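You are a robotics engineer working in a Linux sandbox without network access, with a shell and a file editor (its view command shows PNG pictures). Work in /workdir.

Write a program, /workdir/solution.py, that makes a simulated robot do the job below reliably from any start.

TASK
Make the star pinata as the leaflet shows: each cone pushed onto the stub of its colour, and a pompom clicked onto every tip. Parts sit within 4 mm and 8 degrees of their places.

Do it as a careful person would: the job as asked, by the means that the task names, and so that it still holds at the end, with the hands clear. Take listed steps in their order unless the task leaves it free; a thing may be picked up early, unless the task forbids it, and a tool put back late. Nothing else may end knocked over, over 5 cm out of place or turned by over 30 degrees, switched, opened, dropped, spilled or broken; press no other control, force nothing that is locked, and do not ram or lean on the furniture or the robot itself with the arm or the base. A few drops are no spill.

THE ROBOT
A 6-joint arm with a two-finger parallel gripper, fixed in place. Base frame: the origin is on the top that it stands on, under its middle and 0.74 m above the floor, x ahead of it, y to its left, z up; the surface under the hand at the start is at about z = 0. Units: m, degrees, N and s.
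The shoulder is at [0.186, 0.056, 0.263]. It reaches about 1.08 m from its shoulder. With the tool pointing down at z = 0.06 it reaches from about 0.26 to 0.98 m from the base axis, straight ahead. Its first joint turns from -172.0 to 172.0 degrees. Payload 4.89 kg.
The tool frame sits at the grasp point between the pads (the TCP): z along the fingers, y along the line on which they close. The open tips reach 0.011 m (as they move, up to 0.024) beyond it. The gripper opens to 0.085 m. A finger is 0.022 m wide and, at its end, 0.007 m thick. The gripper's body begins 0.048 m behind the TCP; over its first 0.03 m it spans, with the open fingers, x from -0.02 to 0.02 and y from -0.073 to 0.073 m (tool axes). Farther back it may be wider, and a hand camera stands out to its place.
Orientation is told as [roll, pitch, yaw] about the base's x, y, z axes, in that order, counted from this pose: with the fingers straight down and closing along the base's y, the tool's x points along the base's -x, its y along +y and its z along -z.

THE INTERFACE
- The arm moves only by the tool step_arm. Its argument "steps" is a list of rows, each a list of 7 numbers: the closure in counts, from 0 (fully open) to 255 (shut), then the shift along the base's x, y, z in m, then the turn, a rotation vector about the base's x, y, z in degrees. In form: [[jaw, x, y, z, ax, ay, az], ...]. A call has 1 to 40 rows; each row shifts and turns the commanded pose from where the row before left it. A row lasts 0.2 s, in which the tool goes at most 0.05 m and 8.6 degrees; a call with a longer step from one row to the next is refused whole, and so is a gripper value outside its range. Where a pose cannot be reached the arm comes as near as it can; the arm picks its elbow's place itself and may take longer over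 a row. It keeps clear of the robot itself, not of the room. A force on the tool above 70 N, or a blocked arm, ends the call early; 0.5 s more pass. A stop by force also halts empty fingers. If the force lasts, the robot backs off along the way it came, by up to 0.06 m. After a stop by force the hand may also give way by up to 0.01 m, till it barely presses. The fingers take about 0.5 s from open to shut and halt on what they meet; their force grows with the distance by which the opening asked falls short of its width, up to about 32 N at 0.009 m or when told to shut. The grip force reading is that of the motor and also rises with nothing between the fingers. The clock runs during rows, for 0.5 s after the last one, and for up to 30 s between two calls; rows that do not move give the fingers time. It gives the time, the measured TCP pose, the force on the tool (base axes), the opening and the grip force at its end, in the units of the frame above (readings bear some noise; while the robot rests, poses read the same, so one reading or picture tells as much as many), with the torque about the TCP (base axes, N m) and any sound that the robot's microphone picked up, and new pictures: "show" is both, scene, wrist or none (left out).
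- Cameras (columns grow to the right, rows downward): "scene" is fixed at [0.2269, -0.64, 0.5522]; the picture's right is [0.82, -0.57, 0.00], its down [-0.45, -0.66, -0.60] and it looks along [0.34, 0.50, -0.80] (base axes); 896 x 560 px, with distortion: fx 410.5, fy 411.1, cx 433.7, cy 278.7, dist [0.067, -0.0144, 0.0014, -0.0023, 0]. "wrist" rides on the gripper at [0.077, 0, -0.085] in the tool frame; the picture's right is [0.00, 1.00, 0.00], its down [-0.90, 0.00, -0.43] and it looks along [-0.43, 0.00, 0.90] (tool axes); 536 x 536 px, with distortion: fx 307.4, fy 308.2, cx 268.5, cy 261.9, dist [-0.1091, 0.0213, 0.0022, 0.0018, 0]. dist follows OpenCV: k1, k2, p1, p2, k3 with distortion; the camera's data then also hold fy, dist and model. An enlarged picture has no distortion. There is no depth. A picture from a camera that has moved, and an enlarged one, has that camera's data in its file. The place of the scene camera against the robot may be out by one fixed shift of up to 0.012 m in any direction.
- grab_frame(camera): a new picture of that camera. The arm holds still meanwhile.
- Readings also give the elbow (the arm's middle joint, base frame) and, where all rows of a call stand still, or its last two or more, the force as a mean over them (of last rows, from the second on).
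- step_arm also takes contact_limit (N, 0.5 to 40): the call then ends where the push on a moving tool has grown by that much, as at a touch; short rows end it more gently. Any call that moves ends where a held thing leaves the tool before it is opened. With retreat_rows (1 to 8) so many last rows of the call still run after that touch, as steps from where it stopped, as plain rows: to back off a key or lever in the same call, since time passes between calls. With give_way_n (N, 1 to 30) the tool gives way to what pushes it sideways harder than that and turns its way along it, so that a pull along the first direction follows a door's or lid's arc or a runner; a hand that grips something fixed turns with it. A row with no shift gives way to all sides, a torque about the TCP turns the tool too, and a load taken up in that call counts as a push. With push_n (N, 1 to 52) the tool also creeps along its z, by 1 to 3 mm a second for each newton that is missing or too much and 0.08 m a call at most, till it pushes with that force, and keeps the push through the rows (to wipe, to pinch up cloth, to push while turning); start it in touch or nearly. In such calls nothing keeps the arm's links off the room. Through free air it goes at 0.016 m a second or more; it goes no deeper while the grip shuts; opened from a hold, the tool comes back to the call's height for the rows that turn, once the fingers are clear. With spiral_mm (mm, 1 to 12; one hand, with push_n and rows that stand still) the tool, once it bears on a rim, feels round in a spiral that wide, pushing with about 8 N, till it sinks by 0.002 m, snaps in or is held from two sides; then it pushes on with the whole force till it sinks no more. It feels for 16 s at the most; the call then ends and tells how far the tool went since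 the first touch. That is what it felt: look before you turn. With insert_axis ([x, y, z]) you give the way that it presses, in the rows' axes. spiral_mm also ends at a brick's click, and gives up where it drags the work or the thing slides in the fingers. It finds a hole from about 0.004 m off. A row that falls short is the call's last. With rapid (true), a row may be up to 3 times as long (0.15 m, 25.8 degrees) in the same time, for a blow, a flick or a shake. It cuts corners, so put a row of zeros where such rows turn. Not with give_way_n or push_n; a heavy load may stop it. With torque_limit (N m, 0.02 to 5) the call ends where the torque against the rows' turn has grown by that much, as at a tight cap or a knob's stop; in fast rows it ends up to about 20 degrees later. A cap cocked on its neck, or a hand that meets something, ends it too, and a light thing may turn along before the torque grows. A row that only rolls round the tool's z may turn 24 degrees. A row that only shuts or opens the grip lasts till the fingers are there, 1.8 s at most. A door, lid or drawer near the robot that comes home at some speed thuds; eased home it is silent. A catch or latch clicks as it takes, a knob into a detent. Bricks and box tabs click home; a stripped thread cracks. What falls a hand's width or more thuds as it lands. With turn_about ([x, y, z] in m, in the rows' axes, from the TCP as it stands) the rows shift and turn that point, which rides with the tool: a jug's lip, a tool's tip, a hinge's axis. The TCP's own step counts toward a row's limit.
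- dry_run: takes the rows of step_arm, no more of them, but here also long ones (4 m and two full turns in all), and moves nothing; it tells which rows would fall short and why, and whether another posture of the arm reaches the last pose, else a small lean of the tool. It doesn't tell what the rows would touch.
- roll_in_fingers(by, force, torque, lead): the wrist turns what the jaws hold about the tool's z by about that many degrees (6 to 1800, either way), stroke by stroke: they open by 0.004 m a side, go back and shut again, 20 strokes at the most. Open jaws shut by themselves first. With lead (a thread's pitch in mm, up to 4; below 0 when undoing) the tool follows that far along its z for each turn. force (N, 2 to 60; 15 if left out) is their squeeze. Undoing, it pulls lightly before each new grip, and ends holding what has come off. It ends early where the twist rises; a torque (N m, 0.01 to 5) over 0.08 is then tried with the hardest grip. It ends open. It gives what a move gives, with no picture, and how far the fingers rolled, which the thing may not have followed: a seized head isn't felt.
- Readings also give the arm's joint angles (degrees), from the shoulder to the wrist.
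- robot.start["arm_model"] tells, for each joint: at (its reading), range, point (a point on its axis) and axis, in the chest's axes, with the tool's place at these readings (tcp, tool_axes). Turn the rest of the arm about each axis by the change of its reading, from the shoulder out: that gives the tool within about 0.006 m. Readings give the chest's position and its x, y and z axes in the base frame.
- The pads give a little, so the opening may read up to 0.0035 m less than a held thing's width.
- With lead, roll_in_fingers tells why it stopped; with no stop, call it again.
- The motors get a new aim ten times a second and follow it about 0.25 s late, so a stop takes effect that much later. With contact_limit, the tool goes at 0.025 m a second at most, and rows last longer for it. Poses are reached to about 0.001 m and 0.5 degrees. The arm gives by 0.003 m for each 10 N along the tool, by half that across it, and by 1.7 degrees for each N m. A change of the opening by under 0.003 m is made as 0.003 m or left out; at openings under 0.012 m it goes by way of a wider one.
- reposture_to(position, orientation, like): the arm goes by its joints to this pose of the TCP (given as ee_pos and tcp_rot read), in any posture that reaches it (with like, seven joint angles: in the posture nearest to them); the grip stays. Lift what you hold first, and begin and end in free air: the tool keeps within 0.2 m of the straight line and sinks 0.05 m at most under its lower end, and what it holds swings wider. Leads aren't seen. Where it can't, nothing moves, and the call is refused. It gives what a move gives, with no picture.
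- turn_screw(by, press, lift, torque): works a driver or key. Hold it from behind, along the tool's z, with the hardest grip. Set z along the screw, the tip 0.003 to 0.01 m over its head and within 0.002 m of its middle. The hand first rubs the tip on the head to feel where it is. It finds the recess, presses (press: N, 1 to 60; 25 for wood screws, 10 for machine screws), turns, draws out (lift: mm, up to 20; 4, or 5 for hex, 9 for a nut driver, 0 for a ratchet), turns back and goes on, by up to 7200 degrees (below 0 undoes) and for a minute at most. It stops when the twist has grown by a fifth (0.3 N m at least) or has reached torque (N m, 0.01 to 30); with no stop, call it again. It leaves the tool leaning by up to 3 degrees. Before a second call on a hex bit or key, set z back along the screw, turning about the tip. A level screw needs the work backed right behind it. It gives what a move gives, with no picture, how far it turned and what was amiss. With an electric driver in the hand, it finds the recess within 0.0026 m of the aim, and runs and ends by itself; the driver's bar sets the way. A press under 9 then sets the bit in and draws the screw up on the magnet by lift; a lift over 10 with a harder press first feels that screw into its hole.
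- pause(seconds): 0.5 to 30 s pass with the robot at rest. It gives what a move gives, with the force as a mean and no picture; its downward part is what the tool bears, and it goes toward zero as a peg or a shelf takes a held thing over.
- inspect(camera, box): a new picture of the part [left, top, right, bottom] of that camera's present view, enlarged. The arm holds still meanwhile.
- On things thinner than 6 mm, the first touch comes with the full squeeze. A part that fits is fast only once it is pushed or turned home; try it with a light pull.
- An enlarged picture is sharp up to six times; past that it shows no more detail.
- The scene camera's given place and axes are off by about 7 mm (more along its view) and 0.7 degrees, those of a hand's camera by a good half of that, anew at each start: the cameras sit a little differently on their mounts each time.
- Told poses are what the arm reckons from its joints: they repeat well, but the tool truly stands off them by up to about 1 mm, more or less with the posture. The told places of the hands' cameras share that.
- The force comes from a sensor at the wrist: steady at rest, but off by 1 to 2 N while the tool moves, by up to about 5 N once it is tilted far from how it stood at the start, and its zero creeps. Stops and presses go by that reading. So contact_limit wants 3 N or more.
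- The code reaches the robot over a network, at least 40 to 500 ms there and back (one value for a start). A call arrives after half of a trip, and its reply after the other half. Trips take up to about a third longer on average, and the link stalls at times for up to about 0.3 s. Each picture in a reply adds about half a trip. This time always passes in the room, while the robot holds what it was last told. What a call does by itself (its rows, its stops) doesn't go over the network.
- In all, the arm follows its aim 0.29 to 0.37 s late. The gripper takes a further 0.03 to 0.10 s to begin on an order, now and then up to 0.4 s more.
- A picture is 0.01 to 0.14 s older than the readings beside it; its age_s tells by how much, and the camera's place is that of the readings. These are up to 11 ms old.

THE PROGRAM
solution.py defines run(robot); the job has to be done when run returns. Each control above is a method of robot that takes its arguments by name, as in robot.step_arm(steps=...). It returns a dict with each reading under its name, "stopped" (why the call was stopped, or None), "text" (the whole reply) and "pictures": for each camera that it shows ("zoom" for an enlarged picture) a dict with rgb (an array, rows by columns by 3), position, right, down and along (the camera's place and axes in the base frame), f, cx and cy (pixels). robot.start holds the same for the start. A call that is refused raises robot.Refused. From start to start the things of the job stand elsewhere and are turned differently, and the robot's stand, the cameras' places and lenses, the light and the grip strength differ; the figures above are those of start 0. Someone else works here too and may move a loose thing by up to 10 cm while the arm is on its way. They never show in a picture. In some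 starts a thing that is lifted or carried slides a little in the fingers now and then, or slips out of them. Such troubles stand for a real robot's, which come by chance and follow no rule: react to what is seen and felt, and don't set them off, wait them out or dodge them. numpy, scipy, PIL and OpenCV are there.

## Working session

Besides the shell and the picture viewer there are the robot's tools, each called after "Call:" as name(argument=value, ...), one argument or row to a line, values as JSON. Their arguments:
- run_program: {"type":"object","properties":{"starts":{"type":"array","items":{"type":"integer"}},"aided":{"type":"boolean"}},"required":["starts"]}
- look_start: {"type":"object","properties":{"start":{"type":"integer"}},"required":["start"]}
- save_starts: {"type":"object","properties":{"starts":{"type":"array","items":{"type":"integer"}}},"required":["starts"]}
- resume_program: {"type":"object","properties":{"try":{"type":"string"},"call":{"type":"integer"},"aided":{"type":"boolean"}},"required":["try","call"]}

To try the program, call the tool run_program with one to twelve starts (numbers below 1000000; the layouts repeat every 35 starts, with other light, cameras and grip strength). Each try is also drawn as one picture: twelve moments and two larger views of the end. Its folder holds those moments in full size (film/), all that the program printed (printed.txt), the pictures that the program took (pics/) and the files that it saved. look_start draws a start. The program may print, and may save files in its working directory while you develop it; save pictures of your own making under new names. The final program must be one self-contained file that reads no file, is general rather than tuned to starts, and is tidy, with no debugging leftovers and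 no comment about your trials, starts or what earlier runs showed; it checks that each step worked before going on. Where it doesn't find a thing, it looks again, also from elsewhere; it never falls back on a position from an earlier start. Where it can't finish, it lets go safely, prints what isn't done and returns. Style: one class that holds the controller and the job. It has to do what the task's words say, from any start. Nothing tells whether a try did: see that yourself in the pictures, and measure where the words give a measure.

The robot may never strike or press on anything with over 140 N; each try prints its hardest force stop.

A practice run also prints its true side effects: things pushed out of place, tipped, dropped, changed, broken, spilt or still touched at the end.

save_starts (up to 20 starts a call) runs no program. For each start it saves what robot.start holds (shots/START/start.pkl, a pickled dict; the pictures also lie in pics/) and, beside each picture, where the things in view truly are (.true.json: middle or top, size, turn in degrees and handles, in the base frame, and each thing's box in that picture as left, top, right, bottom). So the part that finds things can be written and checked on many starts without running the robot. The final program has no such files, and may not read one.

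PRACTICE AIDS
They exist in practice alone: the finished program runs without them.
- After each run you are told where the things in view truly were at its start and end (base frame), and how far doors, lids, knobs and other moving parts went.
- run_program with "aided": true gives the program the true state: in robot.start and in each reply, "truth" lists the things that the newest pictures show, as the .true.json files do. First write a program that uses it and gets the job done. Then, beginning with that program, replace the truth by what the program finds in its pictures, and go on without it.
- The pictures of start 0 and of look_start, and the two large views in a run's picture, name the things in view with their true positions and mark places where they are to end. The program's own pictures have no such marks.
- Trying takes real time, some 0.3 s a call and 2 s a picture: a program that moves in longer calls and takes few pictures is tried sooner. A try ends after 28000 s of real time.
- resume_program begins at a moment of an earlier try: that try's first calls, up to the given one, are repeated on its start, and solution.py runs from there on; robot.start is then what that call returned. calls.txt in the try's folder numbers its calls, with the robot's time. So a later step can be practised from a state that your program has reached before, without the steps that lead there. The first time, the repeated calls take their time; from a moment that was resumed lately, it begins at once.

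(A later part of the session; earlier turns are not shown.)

```bash
cd /workdir && cat src/c_motion.py
```

```text
class Setback(Exception):
    """A step did not work out; it can be tried again."""


class Pinata:
    """The controller and the job."""

    def __init__(self, robot):
        self.robot, self.reading = robot, robot.start
        self.aim, self.opening = (self.tcp, self.axes), self.reading["gripper_width"]
        self.lens = robot.start["pictures"]["wrist"]
        self.mount, self.table = np.zeros(6), 130 * TABLE_TINT
        self.ball = self.leaflet = self.held = self.lost = None
        self.loose, self.ground, self.trail, self.calibrated = [], [], [], False
        self.fitted, self.clicked, self.pressed = set(), set(), set()
        self.overshoot, self.swung, self.setbacks, self.sounds = 0.006, 0.0, 0, ""
        self.random = np.random.default_rng(0)

    # ------------------------------------------------------------------ the room

    def obstacles(self, skip=None):
        """The kit. As fallen parts may lie in a heap, the hand may brush loose parts after some setbacks."""
        return kit_spheres(self.ball, self.fitted, self.loose, skip, 0.002 * max(self.setbacks - 2, 0))

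    def clearance(self, q, opening, obstacles, load=None):
        """The least gap between the robot and the room for joint angles (n, 6); NaN counts as a clash.

        The fingers have to work close to things: they get an allowance, and count as clear of the table
        unless they all but touch it."""
        q = np.atleast_2d(q)
        gaps = np.full(len(q), -1.0)
        hand = hand_spheres(opening)
        fingers = np.flatnonzero(hand[:, 2] > -0.042)
        carried = np.zeros((0, 4)) if load is None else load
        hand = np.vstack([hand, carried])
        valid = np.flatnonzero(~np.isnan(q).any(1))
        for chunk in np.array_split(valid, len(valid) // 200 + 1):
            if not len(chunk):
                continue
            side, elbow, wrist, link, tcp, axes = arm_frames(q[chunk])
            bend = wrist + WRIST_SIDE * side
            arm = [(SHOULDER + 0.14 * side, 0.08), (elbow + 0.13 * side, 0.075), (elbow + 0.02 * side, 0.07)]
            arm += [(SHOULDER + 0.138 * side + t * (elbow - SHOULDER), 0.062) for t in np.linspace(0.2, 0.9, 8)]
            upper = len(arm)
            arm += [(elbow + 0.007 * side + t * (wrist - elbow), 0.05) for t in np.linspace(0.2, 0.9, 7)]
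            outer = len(arm) - 3
            arm += [(wrist + t * side, 0.049) for t in (-0.018, 0.02, 0.06)]
            arm += [(bend + t * link, 0.048) for t in (-0.022, 0.01, 0.05)]
            arm += [(tcp - t * axes[..., 2], 0.047) for t in (0.264, 0.235, 0.2, 0.17)]
            points = np.concatenate([np.stack([p for p, _ in arm], 1),
                                     tcp[:, None] + hand[:, :3] @ axes.transpose(0, 2, 1)], 1)
            radii = np.concatenate([[r for _, r in arm], hand[:, 3]])
            squares = ((points ** 2).sum(-1)[..., None] + (obstacles[:, :3] ** 2).sum(-1)
                       - 2 * points @ obstacles[:, :3].T)
            gap = (np.sqrt(np.maximum(squares, 0)) - obstacles[:, 3]).min(-1)
            low = len(arm) + fingers
            gap[:, low] += 0.008
            paper = leaflet_distance(self.leaflet, points)
            paper[:, 0], paper[:, 3:5] = 1.0, paper[:, 3:5] + (0.025, 0.012)
            gap = np.minimum(gap, paper) - radii
            height = points[..., 2] - radii
            height[:, low] = np.where(height[:, low] > 0.0005, 1.0, height[:, low] - 0.0005)
            height[:, len(radii) - len(carried):] = 1.0
            gap = np.minimum(gap, height)
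            pole = np.linalg.norm(points[..., :2] - POLE, axis=-1)
            gap = np.minimum(gap, np.minimum(pole - 0.04, np.maximum(pole - 0.3, POLE_HEAD - points[..., 2])) - radii)
            far = points[:, outer:]
            column = np.maximum(np.linalg.norm(far[..., :2] - SHOULDER[:2], axis=-1) - 0.087, far[..., 2] - 0.345)
            pedestal = np.maximum(np.linalg.norm(far[..., :2], axis=-1) - 0.125, far[..., 2] - 0.08)
            own = np.minimum.reduce([box_distance(far - PLATE_MIDDLE, PLATE_HALF), column, pedestal])
            inner = np.linalg.norm(far[:, 3:, None] - points[:, None, :upper], axis=-1) - radii[:upper] - 0.007
            own[:, 3:] = np.minimum(own[:, 3:], inner.min(-1))
            forearm = (np.linalg.norm(points[:, len(arm):, None] - points[:, None, upper:upper + 7], axis=-1)
                       - radii[upper:upper + 7])
            own[:, len(arm) - outer:] = np.minimum(own[:, len(arm) - outer:], forearm.min(-1))
            gap[:, outer:] = np.minimum(gap[:, outer:], own - radii[outer:])
            gaps[chunk] = gap.min(1)
        return gaps

    # ------------------------------------------------------------------ moving

    @property
    def tcp(self):
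        return np.array(self.reading["ee_pos"], float)

    @property
    def axes(self):
        return Rotation.from_euler("xyz", self.reading["tcp_rot"], degrees=True).as_matrix() @ TOOL_DOWN

    @property
    def joints(self):
        return np.delete(np.array(self.reading["joint angles"], float), 2)

    def load(self):
        """Spheres in the tool frame that cover what the fingers hold."""
        return None if self.held is None else part_spheres(self.held.kind, self.held.base, self.held.axis)

    def fingers_hold(self, kind):
        return self.reading["grip_force"] > 1.2 and -0.004 < self.reading["gripper_width"] - GRIPS[kind].width < 0.009

    def note(self, reading):
        """Takes in a reply, and with it the sounds and whether the fingers still hold their part."""
        self.reading = reading
        self.sounds += str(reading.get("heard", ""))
        if self.held and not self.fingers_hold(self.held.kind):
            kind, self.held, self.lost, self.aim = self.held.kind, None, self.tcp, (self.tcp, self.axes)
            raise Setback(f"the {kind} has slipped from the fingers")

    def send(self, rows, **options):
        """Runs rows of (shift, turn). Returns whether all of them ran to their end."""
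        jaw = int(np.clip(round(255 * (1 - self.opening / FULL_OPENING)), 0, 255))
        for first in range(0, len(rows), 40):
            batch = np.array(rows[first:first + 40], float)
            self.note(self.robot.step_arm(steps=[[jaw, *row] for row in batch.tolist()], **options))
            for row in batch:
                self.aim = (self.aim[0] + row[:3], Rotation.from_rotvec(row[3:], degrees=True).as_matrix() @ self.aim[1])
            if self.reading["stopped"] or any(words in self.reading["text"] for words in CUT_SHORT):
                self.aim = (self.tcp, self.axes)
                return False
        return True

    @staticmethod
    def rows_through(poses, pace, swing):
        """Rows that lead through tool poses, at most pace (m) and swing (degrees) a row."""
        rows = []
        for (p0, r0), (p1, r1) in zip(poses, poses[1:]):
            shift, twist = p1 - p0, turn_between(r0, r1)
            count = int(max(1, np.ceil(np.linalg.norm(shift) / pace), np.ceil(np.linalg.norm(twist) / swing)))
            rows += [np.concatenate([shift, twist]) / count] * count
        return rows

    def glide(self, tcp, axes=None, pace=0.015, **options):
        """Moves the tool along a straight line."""
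        goal = (np.asarray(tcp, float), self.aim[1] if axes is None else axes)
        return self.send(self.rows_through([self.aim, goal], pace, 6.0), **options)

    def settle(self, tcp, axes):
        """Moves along a straight line, then takes out what the joints' friction leaves of the way."""
        arrived = self.glide(tcp, axes)
        for _ in range(4):
            if not arrived or np.linalg.norm(tcp - self.tcp) < 0.0004:
                break
            arrived = self.glide(self.aim[0] + 0.8 * (tcp - self.tcp))
        if not arrived:
            raise Setback("the hand was stopped on its way in")

    def set_fingers(self, opening):
        self.opening = opening
        self.send([np.zeros(6)])

    def rest(self):
        """Lets the arm come to rest. Returns the force on the tool."""
        self.note(self.robot.pause(seconds=0.5))
        return np.array(self.reading["wrist_force"], float)

    @staticmethod
    def between(q0, q1, spacing=1.5):
        weights = np.array([1.0, 1.0, 0.8, 0.5, 0.5, 0.2])
        count = int(np.ceil(np.linalg.norm((q1 - q0) * weights) / spacing))
        return np.linspace(q0, q1, max(count, 1) + 1)

    def find_path(self, start, goal, opening, load, margin):
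        """Joint waypoints that keep the margin from the room, but for what the two ends lack of it."""
        obstacles = self.obstacles()
        ends = np.array([start, goal])
        end_gaps = self.clearance(ends, opening, obstacles, load)
        end_places = arm_frames(ends)[4]

        def free(q0, q1):
            q = self.between(q0, q1)
            places = arm_frames(q)[4]
            away = np.linalg.norm(places[:, None] - end_places, axis=-1)
            needed = np.minimum(margin, (end_gaps - 0.003 + 0.15 * away).min(1))
            floor = np.minimum(0.07, (end_places[:, 2] - 0.003 + 0.1 * away).min(1))
            return bool((places[:, 2] >= floor).all()
                        and (self.clearance(q[::4], opening, obstacles, load) >= needed[::4]).all()
                        and (self.clearance(q, opening, obstacles, load) >= needed).all())

        if free(start, goal):
            return [start, goal]
        trees = [[(start, None)], [(goal, None)]]
        for tree in trees:
            _, _, _, _, tcp, axes = arm_frames(tree[0][0])
            for rise in (0.05, 0.1, 0.16, 0.24):
                for back in (0.0, 0.06):
                    q = joint_angles(tcp + rise * UP - back * axes[:, 2], axes)
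                    if not np.isnan(q).any() and free(tree[0][0], q):
                        tree.append((q, 0))
        for q in self.trail[::-1]:
            parent = next((k for k in range(len(trees[0]))[::-1] if free(trees[0][k][0], q)), None)
            trees[0] += [] if parent is None else [(q, parent)]
        pairs = sorted(((i, j) for i in range(len(trees[0])) for j in range(len(trees[1]))), key=sum)
        link = next(((i, j) for i, j in pairs if free(trees[0][i][0], trees[1][j][0])), None)
        low, high = np.maximum(ends.min(0) - 45, JOINT_MIN), np.minimum(ends.max(0) + 45, JOINT_MAX)
        for _ in range(1200):
            if link:
                break
            q = self.random.uniform(low, high)
            if not -80 < q[1] + q[2] - q[3] < 80 or self.clearance(q, opening, obstacles, load)[0] < margin:
                continue
            joined = []
            for tree in trees:
                nearest = np.argsort([np.abs(node - q)[:5].sum() for node, _ in tree])[:3]
                parent = next((int(i) for i in nearest if free(tree[i][0], q)), None)
                if parent is not None:
                    tree.append((q, parent))
                    joined.append(len(tree) - 1)
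            link = joined if len(joined) == 2 else None
        if not link:
            return None
        halves = []
        for tree, index in zip(trees, link):
            halves.append([])
            while index is not None:
                halves[-1].append(tree[index][0])
                index = tree[index][1]
        path = halves[0][::-1] + halves[1]
        for _ in range(25):
            if len(path) < 3:
                break
            i, j = sorted(self.random.choice(len(path) - 1, 2, replace=False))
            a, b = (path[k] + self.random.random() * (path[k + 1] - path[k]) for k in (i, j))
            if free(a, b):
                path = path[:i + 1] + [a, b] + path[j + 1:]
        kept = [0]
        while kept[-1] < len(path) - 1:
            kept.append(next((j for j in range(len(path) - 1, kept[-1] + 1, -1) if free(path[kept[-1]], path[j])),
                             kept[-1] + 1))
        return [path[k] for k in kept]

    def travel(self, tcp, axes):
        """Takes the tool to a pose round all known obstacles."""
        goal = joint_angles(tcp, axes)
        if np.isnan(goal).any():
            raise Setback("a pose is out of reach")
        opening, load = max(self.opening, self.reading["gripper_width"]), self.load()
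        path = next(filter(None, (self.find_path(self.joints, goal, opening, load, margin)
                                  for margin in (0.025, 0.01, 0.003))), None)
        if path is None:
            raise Setback("there is no free way for the arm")
        self.aim, self.trail = (self.tcp, self.axes), path
        poses = [self.aim]
        for q0, q1 in zip(path, path[1:]):
            q = self.between(q0, q1, spacing=0.25)
            _, _, _, _, places, frames = arm_frames(q)
            pace = np.interp(self.clearance(q[::4], opening, self.obstacles(), load), [0.01, 0.08], [0.014, 0.04])
            pace = np.repeat(pace, 4)[:len(q) - 1]
            swing = np.degrees(Rotation.from_matrix(frames[1:] @ frames[:-1].transpose(0, 2, 1)).magnitude())
            cost = np.maximum.reduce([np.linalg.norm(np.diff(places, axis=0), axis=1) / pace, swing / 7.0,
                                      np.abs(np.diff(q, axis=0)).max(1) / 8.0])
            total = np.concatenate([[0.0], np.cumsum(cost)])
            marks = np.linspace(0, total[-1], int(np.ceil(total[-1])) + 1)[1:]
            for t in np.interp(marks, total, np.linspace(0, 1, len(q))):
                poses.append(tuple(arm_frames(q0 + t * (q1 - q0))[4:]))
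        if not self.send(self.rows_through(poses + [(tcp, axes)], 0.048, 8.4)):
            raise Setback("the arm was stopped on its way")
```

```bash
cd /workdir && cat src/d_plan.py src/e_look.py
```

```text
    # ------------------------------------------------------------------ choosing poses

    def ways(self, held, base, axis, moves, obstacles):
        """Tool poses that bring something in the tool frame to a place, with their least clearance over some moves.

        A move is a shift along the axis, a shift back along the fingers, and the opening."""
        tcp, axes = poses_for(held, base, axis)
        gaps = np.ones(len(tcp))
        for out, back, opening in moves:
            open_ways = gaps > 0
            q = joint_angles(tcp + out * axis - back * axes[..., 2], axes)[open_ways]
            gaps[open_ways] = np.minimum(gaps[open_ways], self.clearance(q, opening, obstacles))
        return Record(tcp=tcp, axes=axes, gaps=gaps)

    def ways_to_pick(self, held, part, obstacles):
        grip = GRIPS[part.kind]
        moves = [(0, 0, grip.width)] + [(0, back, grip.open) for back in (0, 0.03, 0.06)]
        return self.ways(held, part.base, part.axis, moves, obstacles)

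    def ways_to_fit(self, held, stub, ball, obstacles):
        grip, seat = GRIPS[held.kind], seat_of(ball, held.kind, stub)
        moves = [(-seat.depth, back, grip.open) for back in (0, 0.04)] + [(out, 0, grip.width) for out in (0.005, 0.03)]
        ways = self.ways(held, seat.end, seat.axis, moves, obstacles)
        ways.gaps[:] = ways.gaps if abs(held.lean) < STEEPEST_LEAN else -1.0
        return ways

    def ways_to_click(self, stub, ball, obstacles):
        """Tool poses in which the shut fingers touch the top of a pompom, with room to press or tap it."""
        pompom = star_part(ball, "pompom", stub)
        top = pompom.base + POMPOM_LENGTH * pompom.axis
        if stub == "pink":
            return self.ways(FINGER_TIPS, top, pompom.axis, [(out, 0, 0.0) for out in (-0.005, 0.03)], obstacles)
        moves = [(out, 0, 0.0) for out in (TAP_SWING, 0.03, -0.03)]
        return joined([self.ways(back, top, pompom.axis, moves, obstacles) for back in FINGER_BACKS])

    def ways_to_shift(self, goal):
        """Tool poses in which the fingers can take the ball to a goal: on its top stub as long as that is bare,
        else astride a side cone."""
        ball, options = self.ball, []
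        if self.top_is_bare():
            opening, rise = GRIPS["ball"].open, COLLAR_TOP + (("rosette", "pink") in self.fitted) * ROSETTE_HEIGHT
            holds = [(holding("ball", lean), "pink", ball.centre + rise * UP, UP) for lean in GRIPS["ball"].leans]
        else:
            opening, cones = ASTRIDE_OPENING, [star_part(ball, "cone", stub) for stub in STUB_BEARING]
            holds = [(holding("cone", 80), cone.stub, cone.base + 0.047 * cone.axis, cone.axis) for cone in cones]
        for held, stub, base, axis in holds:
            ways = self.ways(held, base, axis, [(0, back, opening) for back in (0.03, 0.06)], self.obstacles(skip=stub))
            ways.gaps[np.abs(ways.axes[:, 2, 1]) > 0.3] = -1.0
            former = joint_angles(ways.tcp, ways.axes)
            for place, back in [(place, 0.0) for place in places_between(ball, goal)] + [(goal, 0.04)]:
                tcp, axes = carried(ways.tcp - back * ways.axes[..., 2], ways.axes, ball, place)
                q = joint_angles(tcp, axes)
                q[(ways.gaps <= 0) | ~(np.abs(q - former).max(1) < 45)] = np.nan
                obstacles, former = kit_spheres(place, self.fitted, self.loose, stub), q
                ways.gaps = np.minimum(ways.gaps, self.clearance(q, opening, obstacles))
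            options.append(ways)
        return joined(options)

    def best_way(self, ways, least=TIGHT):
        """The pose with room to spare, an upright hand and little travel; after setbacks, not always the same."""
        if ways.gaps.max() < least:
            raise Setback("there is no room for the hand")
        q = np.nan_to_num(joint_angles(ways.tcp, ways.axes))
        merit = (np.minimum(ways.gaps, 0.035) - 0.02 * ways.axes[:, 2, 2] - 1e-5 * np.abs(q - self.joints).sum(1)
                 + self.random.normal(0, 0.002 * min(self.setbacks, 3), len(q)))
        best = np.argmax(np.where(ways.gaps >= least, merit, -np.inf))
        return ways.tcp[best], ways.axes[best]

    def steps_left(self):
        """The leaflet's steps, each without what is done. A pompom that is yet to click comes before all else."""
        left = [[(kind, stub) for kind, stub in step
                 if (kind, stub) not in self.fitted or (kind == "pompom" and stub not in self.clicked)] for step in STEPS]
        return [[entry for entry in step if entry in self.fitted] or step for step in left if step]

    def top_is_bare(self):
        return ("cone", "pink") not in self.fitted

    def parts_for(self, kind, stub):
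        return [part for part in self.loose if (part.kind, part.colour) == (kind, PART_COLOUR.get(kind, stub))]

    def room_to_pick(self, part, obstacles):
        return most_room(self.ways_to_pick(held, part, obstacles) for held in grips_for(part.kind))

    def pick_gaps(self, part, loose):
        """The clearance of each way to pick a part, with only some of the loose parts about."""
        obstacles = kit_spheres(self.ball, self.fitted, loose)
        return joined([self.ways_to_pick(held, part, obstacles) for held in grips_for(part.kind)]).gaps

    def swing_for(self, part):
        """How far the leaflet has to be turned back for the arm to pass it to a part, or None if that is no help."""
        leaflet, nothing, kit = self.leaflet, kit_spheres(None, set(), []), self.obstacles()[1:]
        best, most = None, self.room_to_pick(part, nothing) + 0.002
        for twist in np.arange(LEAFLET_SWING, self.swung + 3, -3.5)[::-1]:
            self.leaflet = swung_back(leaflet, self.swung, twist)
            if (leaflet_distance(self.leaflet, kit[:, :3]) - kit[:, 3]).min() < 0.005:
                break
            room = self.room_to_pick(part, nothing)
            if room > most:
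                best, most = twist, room
        self.leaflet = leaflet
        return best

    def room_to_fit(self, kind, stub, ball, obstacles):
        """The clearance that the hand has to put a part on the ball and, if it is a pompom, to click it."""
        room = most_room([self.ways_to_click(stub, ball, obstacles)]) if kind == "pompom" else ROOMY
        if room < 0 or (kind, stub) in self.fitted:
            return room
        return min(room, most_room(self.ways_to_fit(held, stub, ball, obstacles) for held in grips_for(kind)[:3]))

    def room_now(self, ball, hopeless=0.0):
        """The clearance that the hand would have in the easiest work of the present step, were the ball here."""
        best = hopeless
        for kind, stub in self.steps_left()[0]:
            parts = self.parts_for(kind, stub) if (kind, stub) not in self.fitted else []
            room = self.room_to_fit(kind, stub, ball, kit_spheres(ball, self.fitted, self.loose, stub))
            if parts and room > best:
                room = min(room, max(self.room_to_pick(part, kit_spheres(ball, self.fitted, self.loose, part))
                                     for part in parts))
            best = max(best, room)
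            if best >= ROOMY:
                break
        return best

    def room_ahead(self, ball, hopeless=0.0):
        """The least clearance that the hand would have in all the fitting that is left, were the ball here."""
        left, least = [entry for step in self.steps_left() for entry in step], ROOMY
        for kind, stub in sorted(left, key=lambda entry: (entry[0] != "pompom", -outwardness(ball, entry[1]))):
            drift = (kind == "pompom") * TAP_DRIFT * stub_end(ball, stub)[1] * (1, 1, 0)
            place = Record(centre=ball.centre + drift, bearing=ball.bearing)
            star = kit_spheres(place, WHOLE if kind == "pompom" else ARMS, [], stub)
            least = min(least, self.room_to_fit(kind, stub, place, star))
            if least <= hopeless:
                break
        return least

    def barring(self, goal, things):
        """Those of the loose parts, or the leaflet, that the ball would come too near on its way to a goal."""
        swept = np.array([kit_spheres(place, self.fitted, [])[1:] for place in places_between(self.ball, goal)])
        found = []
        for thing in things:
            if thing is self.leaflet:
                gaps = leaflet_distance(thing, swept[..., :3])
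            else:
                spheres = part_spheres(thing.kind, thing.base, thing.axis)
                gaps = (np.linalg.norm(swept[:, :, None, :3] - spheres[:, :3], axis=-1) - spheres[:, 3]).min(-1)
            gaps = (gaps - swept[..., 3]).min(1)
            if gaps.min() < min(0.012, gaps[0] - 0.002):
                found.append(thing)
        return found

    def other_spots(self):
        """Places on the table for the ball, first those that are near and have no loose part on the way."""
        spots = np.array([self.ball.centre * (1, 1, 0), *self.free_spots(self.ball.centre, 0.053)])
        costs = np.linalg.norm(spots - spots[0], axis=1)
        for part in self.loose:
            passing = np.linspace(spots[0], spots, 9)[1:, :, :2] - part.spot
            costs += 0.15 * (np.linalg.norm(passing, axis=-1).min(0) < 0.075 + RESTING[part.kind][1])
        return [Record(centre=spot + BALL_HEIGHT * UP, bearing=self.ball.bearing + twist)
                for spot in spots[np.argsort(costs)] for twist in (0, -10, 10, -20, 20, 30)]

    def other_bearings(self):
        """Places of the ball turned on its spot, the least turned first."""
        return [Record(centre=self.ball.centre, bearing=self.ball.bearing + way * twist)
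                for twist in range(20, 71, 10) for way in (1, -1)]

    def best_place(self, goals, room_at, least):
        """The first goal for the ball that is roomy, else the one with the most room beyond the least.

        Returns it with the ways to take the ball there, or None."""
        fixed = [self.leaflet] + [part for part in self.loose if self.room_to_pick(part, self.obstacles(part)) < TIGHT]
        best = None
        for goal in goals:
            room = room_at(goal, least)
            ways = room > least and not self.barring(goal, fixed) and self.ways_to_shift(goal)
            if ways and ways.gaps.max() >= TIGHT / 2:
                best, least = (goal, ways), room + 0.002
                if room >= ROOMY:
                    break
        return best

    def choose(self, step, only=None):
        """The stub of a step, the loose part and the grip that leave the most room to pick and to fit.

        Where no grip serves for both, it is one to pick with; the part then has to be taken anew elsewhere."""
        kind, options = step[0][0], []
        stubs = [stub for _, stub in step if self.room_to_fit(kind, stub, self.ball, self.obstacles(stub)) >= TIGHT]
        for rank, held in enumerate(grips_for(kind)):
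            picks = {}
            for stub in stubs:
                room = self.ways_to_fit(held, stub, self.ball, self.obstacles(stub)).gaps.max()
                for part in (part for part in self.parts_for(kind, stub) if only is None or part is only):
                    if id(part) not in picks:
                        picks[id(part)] = self.ways_to_pick(held, part, self.obstacles(part)).gaps.max()
                    if picks[id(part)] >= TIGHT:
                        merit = min(room if room >= TIGHT else picks[id(part)] - 9, picks[id(part)], 0.016)
                        options.append((merit - 0.002 * rank + 0.001 * part.score, stub, part, held))
            if options and max(option[0] for option in options) > ROOMY - 0.002 * rank:
                break
        if not options:
            raise Setback(f"no {kind} can be reached")
        return max(options, key=lambda option: option[0])[1:]
    # ------------------------------------------------------------------ looking

    def picture(self, point=None, radius=0.0):
        """A view through the wrist camera, enlarged round a point if one is given."""
        self.rest()
        lens, size = self.lens, self.lens["rgb"].shape[0]
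        matrix = np.array([[lens["f"], 0, lens["cx"]], [0, lens["fy"], lens["cy"]], [0, 0, 1]], float)
        distortion = np.array(lens["dist"], float)
        if point is None:
            shot = self.robot.grab_frame(camera="wrist")["pictures"]["wrist"]
            f = 0.92 * lens["f"]
            straight = np.array([[f, 0, lens["cx"]], [0, f, lens["cy"]], [0, 0, 1]], float)
            rgb = cv2.undistort(shot["rgb"], matrix, distortion, None, straight)
            blind = grow(cv2.undistort(np.full((size, size), 255, np.uint8), matrix, distortion, None, straight) < 255, 1)
        else:
            up, right, ahead = (self.axes.T @ (point - self.tcp) - CAMERA_PLACE) @ turn("y", -CAMERA_TILT)
            local = np.array([[right, -up, max(ahead, 0.02)]])
            pixel = cv2.projectPoints(local, np.zeros(3), np.zeros(3), matrix, distortion)[0].ravel()
            half = int(np.clip(radius * lens["f"] / local[0, 2], size / 12 + 1, size / 2 - 1))
            x, y = (int(value) for value in np.clip(pixel, half, size - half))
            shot = self.robot.inspect(camera="wrist", box=[x - half, y - half, x + half, y + half])["pictures"]["zoom"]
            f, rgb = shot["f"], shot["rgb"]
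            blind = np.zeros(rgb.shape[:2], bool)
        view = remounted(Record(rgb=rgb, f=f, centre=np.array([shot["cx"], shot["cy"]]), tool=(self.tcp, self.axes),
                                told=(np.array(shot["position"], float),
                                      np.column_stack([shot["right"], shot["down"], shot["along"]]))), self.mount)
        view.hand = blind | hidden_by_hand(view, self.reading["gripper_width"], 0.004 if point is None else 0.0015)
        view.blind = view.hand | (grow(silhouette(view, self.held_piece()), 0.02 * f) if self.held else False)
        view.table = table_colour(rgb, view.blind, self.table)
        if point is None:
            self.table = view.table
        smooth = cv2.GaussianBlur(rgb.astype(np.float32), (0, 0), 0.7)
        view.masks, view.hue = colour_masks(smooth, view.table)
        view.tone = np.sqrt(smooth)
        return view

    def go_and_look(self, point, distance, bearings=(0,), tilts=(0,), rolls=range(0, 360, 20)):
        """Brings the camera to a distance from a point, seen from one of the bearings and tilts from the vertical."""
        b, t, r = (grid.ravel() for grid in np.meshgrid(bearings, tilts, rolls))
        squint = turn("x", 24 if self.held else 0) @ turn("y", CAMERA_TILT - 10)  # past the fingers and their part
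        axes = turn("z", b) @ turn("y", t) @ turn("z", r - b) @ squint @ TOOL_DOWN
        tcp = point + distance * direction(b, 90 - t) - axes @ CAMERA_PLACE
        q = joint_angles(tcp, axes)
        gaps = self.clearance(q, self.opening, self.obstacles(), self.load())
        if gaps.max() < 0.02:
            return False
        cost = np.abs(np.nan_to_num(q) - self.joints).sum(1) + 20 * t + self.random.normal(0, 15 * self.setbacks, len(q))
        best = np.argmin(np.where(gaps >= 0.02, cost, np.inf))
        try:
            self.travel(tcp[best], axes[best])
        except Setback:
            return False
        return True

    def look_down_on(self, point, distance):
        """Brings the camera over a point, or as nearly over it as the arm can."""
        for farther, tilts in ((0.0, (0,)), (0.0, (10, 20, 30)), (0.12, (0, 15, 30, 45))):
            if self.go_and_look(point, distance + farther, range(0, 360, 45) if any(tilts) else (0,), tilts):
                return
        raise Setback("the camera cannot get a view")

    def furniture(self):
        """The pieces that are no part of the kit."""
        return [piece("plate", None, PLATE_MIDDLE, np.eye(3))] + (plain(leaflet_pieces(self.leaflet)) if self.leaflet else [])

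    def surroundings(self):
        """All that may hide a loose part."""
        return self.furniture() + (plain(ball_pieces(self.ball, self.fitted)) if self.ball else [])

    def wanted(self):
        """The (kind, colour) of each part that is still to be fitted."""
        return [(kind, PART_COLOUR.get(kind, stub)) for step in STEPS for kind, stub in step
                if (kind, stub) not in self.fitted]

    def missing(self):
        """The (kind, colour) of each wanted part whose place is not known."""
        return list((Counter(self.wanted()) - Counter((part.kind, part.colour) for part in self.loose)).elements())

    def inland(self, spots):
        """How far spots lie within the part of the table that things have been seen to stand on."""
        if not self.ground:
            return np.full(len(spots), -np.inf)
        hull = cv2.convexHull(1000 * np.array(self.ground, np.float32))
        return np.array([cv2.pointPolygonTest(hull, 1000 * spot[:2], True) for spot in spots]) / 1000

    def take_stock(self, view):
        """Brings the list of loose parts up to date with a picture."""
        others = self.surroundings()
        hidden = view.blind | np.any([silhouette(view, solid) for solid in others], 0)
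        self.loose = [part for part in self.loose if not gone(view, part, hidden)]
        for part in find_parts(view, sorted(set(self.wanted())), others, self.calibrated):
            if part.posture != "upright" and self.inland([part.spot])[0] < -0.1:
                continue
            part.range = np.linalg.norm(part.base - view.eye)
            same = [old for old in self.loose if np.linalg.norm(old.spot - part.spot)
                    < 0.85 * (RESTING[old.kind][1] + RESTING[part.kind][1])]
            if any(old.kind == "pompom" and old.posture != "upright" and np.linalg.norm(old.spot - part.spot) < 0.01
                   for old in same):
                continue  # how it lies was learnt from closer up
            if not same or part.score - part.range > max(old.score - old.range for old in same) - 0.1:
                self.loose = [old for old in self.loose if not any(old is other for other in same)] + [part]

    def survey(self, enough, distance, start=None):
        """Looks the table over, outward from a point or from the middle of what is known, until enough() says so."""
        grid = np.mgrid[-1:1:distance / 2, -1:1:distance / 2].reshape(2, -1).T + self.random.uniform(0, distance / 2, 2)
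        spots = [SHOULDER * (1, 1, 0) + (*spot, 0) for spot in grid
                 if 0.28 < np.linalg.norm(spot) < 0.98 and abs(bearing_of(spot)) < 150]
        views = []
        while spots and not (views and enough(views)):
            known = np.array([part.base for part in self.loose] + [self.ball.centre if self.ball else self.tcp]) * (1, 1, 0)
            middle = known.mean(0) if start is None else start
            costs = [np.linalg.norm(spot - middle) if not self.ball or max(
                self.inland([spot])[0], -np.linalg.norm(known - spot, axis=1).min()) > -0.4 * distance else np.inf
                for spot in spots]
            if min(costs) == np.inf:
                break
            if self.go_and_look(spots.pop(int(np.argmin(costs))), distance, range(0, 360, 45), (0, 12, 24)):
                views.append(self.picture())
                views[-1].ball = find_ball(views[-1], self.fitted, self.furniture())
                if views[-1].ball and not (self.ball and np.linalg.norm(views[-1].ball.centre - self.ball.centre) < 0.025):
                    self.ball = views[-1].ball
                self.take_stock(views[-1])
        return views

    def look_round(self):
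        """Looks for the leaflet without swinging the arm round, as the shoulder might brush it."""
        self.glide(self.tcp + max(0.0, 0.42 - self.tcp[2]) * UP, pace=0.03)
        views, swivel = [], self.joints[0]
        for pan in (55, 90, 125):
            self.travel(*arm_frames([swivel, -15, 85, 65, pan, 0])[4:])
            views.append(self.picture())
            self.ball = self.ball or find_ball(views[-1], self.fitted, self.furniture())
        return self.ball and find_leaflet(views, self.ball, self.surroundings())

    def swing_leaflet(self, leaflet, twist):
        """Turns the leaflet's near end back, out of the arm's way. It has to be found anew afterwards."""
        edge, axes = top_edge(leaflet)
        self.leaflet, self.opening = leaflet, 0.05
        try:
            self.travel(edge - 0.07 * axes[:, 2], axes)
            self.settle(edge, axes)
            self.set_fingers(0.0)
            goal, self.swung = swung_back(leaflet, self.swung, twist), twist
            self.send(self.rows_through([self.aim, top_edge(goal)], 0.003, 1.0), contact_limit=25.0)
        finally:
            self.leaflet = None
            self.let_go(0.05)
            self.glide(self.aim[0] + 0.1 * UP)

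    def free_shoulder(self):
        """Sees to it that the leaflet stands outside the sweep of the shoulder."""
        leaflet = self.look_round()
        if not leaflet or leaflet.share < 0.45:
            return
        for twist in np.linspace(0, LEAFLET_SWING / 3, 6):
            edge, axes = top_edge(swung_back(leaflet, 0.0, twist))
            if np.linalg.norm(edge + LEAFLET_WIDTH / 2 * axes[:, 0] - SHOULDER) > SHOULDER_SWEEP:
                break
        if twist:
            self.swing_leaflet(leaflet, twist)

    def find_room(self):
        """Finds the ball, the leaflet and the parts."""
        def all_found(views):
            return (len(views) >= 5 and self.ball and not self.missing()
                    and find_leaflet(views, self.ball, self.surroundings()))

        if not self.setbacks and not self.calibrated:
            self.free_shoulder()
        self.opening = FULL_OPENING
        views = self.survey(all_found, 0.62)
        leaflet = self.ball and find_leaflet(views[:8], self.ball, self.surroundings())
        for side in (-50, 50) if leaflet else ():
            if self.go_and_look(leaflet.foot + turn("z", leaflet.bearing) @ (0, 0.07, 0.13), 0.5,
                                leaflet.bearing - 90 + np.array([0.4, 0.7, 1, 1.5]) * side, (25, 35, 45)):
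                views.append(self.picture())
        leaflet = leaflet and find_leaflet(views[-2:], self.ball, self.surroundings())
        if not leaflet or leaflet.share < 0.35 - 0.05 * self.setbacks:
            raise Setback("the ball or the leaflet is not to be seen")
        self.leaflet, self.loose = leaflet, [part for part in self.loose if leaflet_distance(leaflet, part.base) > 0.005]
        corners = self.leaflet.foot + [(-0.2, 0, 0), (0.2, 0, 0), (0, 0.15, 0)] @ turn("z", self.leaflet.bearing).T
        self.ground += [point[:2] for point in (*corners, *(self.ball.centre + 0.053 * direction(range(0, 360, 30))))]
        for part in sorted(self.loose, key=lambda part: np.linalg.norm(part.base - self.ball.centre)):
            if part.posture == "upright" and self.inland([part.spot])[0] > -0.25:
                self.ground += [part.spot + step[:2] for step in 0.02 * direction(range(0, 360, 90))]

    def calibrate(self):
        """Learns from pictures of the ball how the camera sits on its mount."""
        self.look_at_ball()
        views, facing = [], bearing_of(self.ball.centre - SHOULDER)
        for distance, bearing, tilt, roll, aside in MOUNT_VIEWS:
            spread = np.array([0, 20, -20, 40, -40])
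            if self.go_and_look(self.ball.centre + aside * direction(facing + roll + 90), distance,
                                facing + bearing + spread, (tilt, tilt + 8), facing + roll + spread):
                views.append(self.picture(self.ball.centre, 0.1))
        if len(views) < 5:
            raise Setback("the ball cannot be seen from enough sides")
        mount, ball, _ = fit_mount(views, self.ball, self.furniture())
        if min(refit_ball([remounted(view, mount)], ball, self.fitted, [], (0.003, 0.0015))[1] for view in views) < 0.5:
            raise Setback("the pictures of the ball disagree")
        self.mount, self.ball, self.calibrated = mount, ball, True

    def look_at_ball(self):
        """Measures the ball from above, and the loose parts round it."""
        for _ in range(3):
            self.look_down_on(self.ball.centre, 0.52 if self.fitted else 0.44)
            view, former = self.picture(), self.ball
            self.ball = find_ball(view, self.fitted, self.furniture()) or former
            if self.ball is former:
                self.survey(lambda views: views[-1].ball, 0.5, former.centre)
            elif np.linalg.norm(self.ball.centre - former.centre) < 0.04:
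                close = self.picture(self.ball.centre, 0.19 if self.fitted else 0.1)
                self.ball, _ = refit_ball([close], self.ball, self.fitted, self.furniture(), (0.004, 0.002, 0.0015))
                self.take_stock(view)
                return close
        raise Setback("the ball is not to be seen")
```

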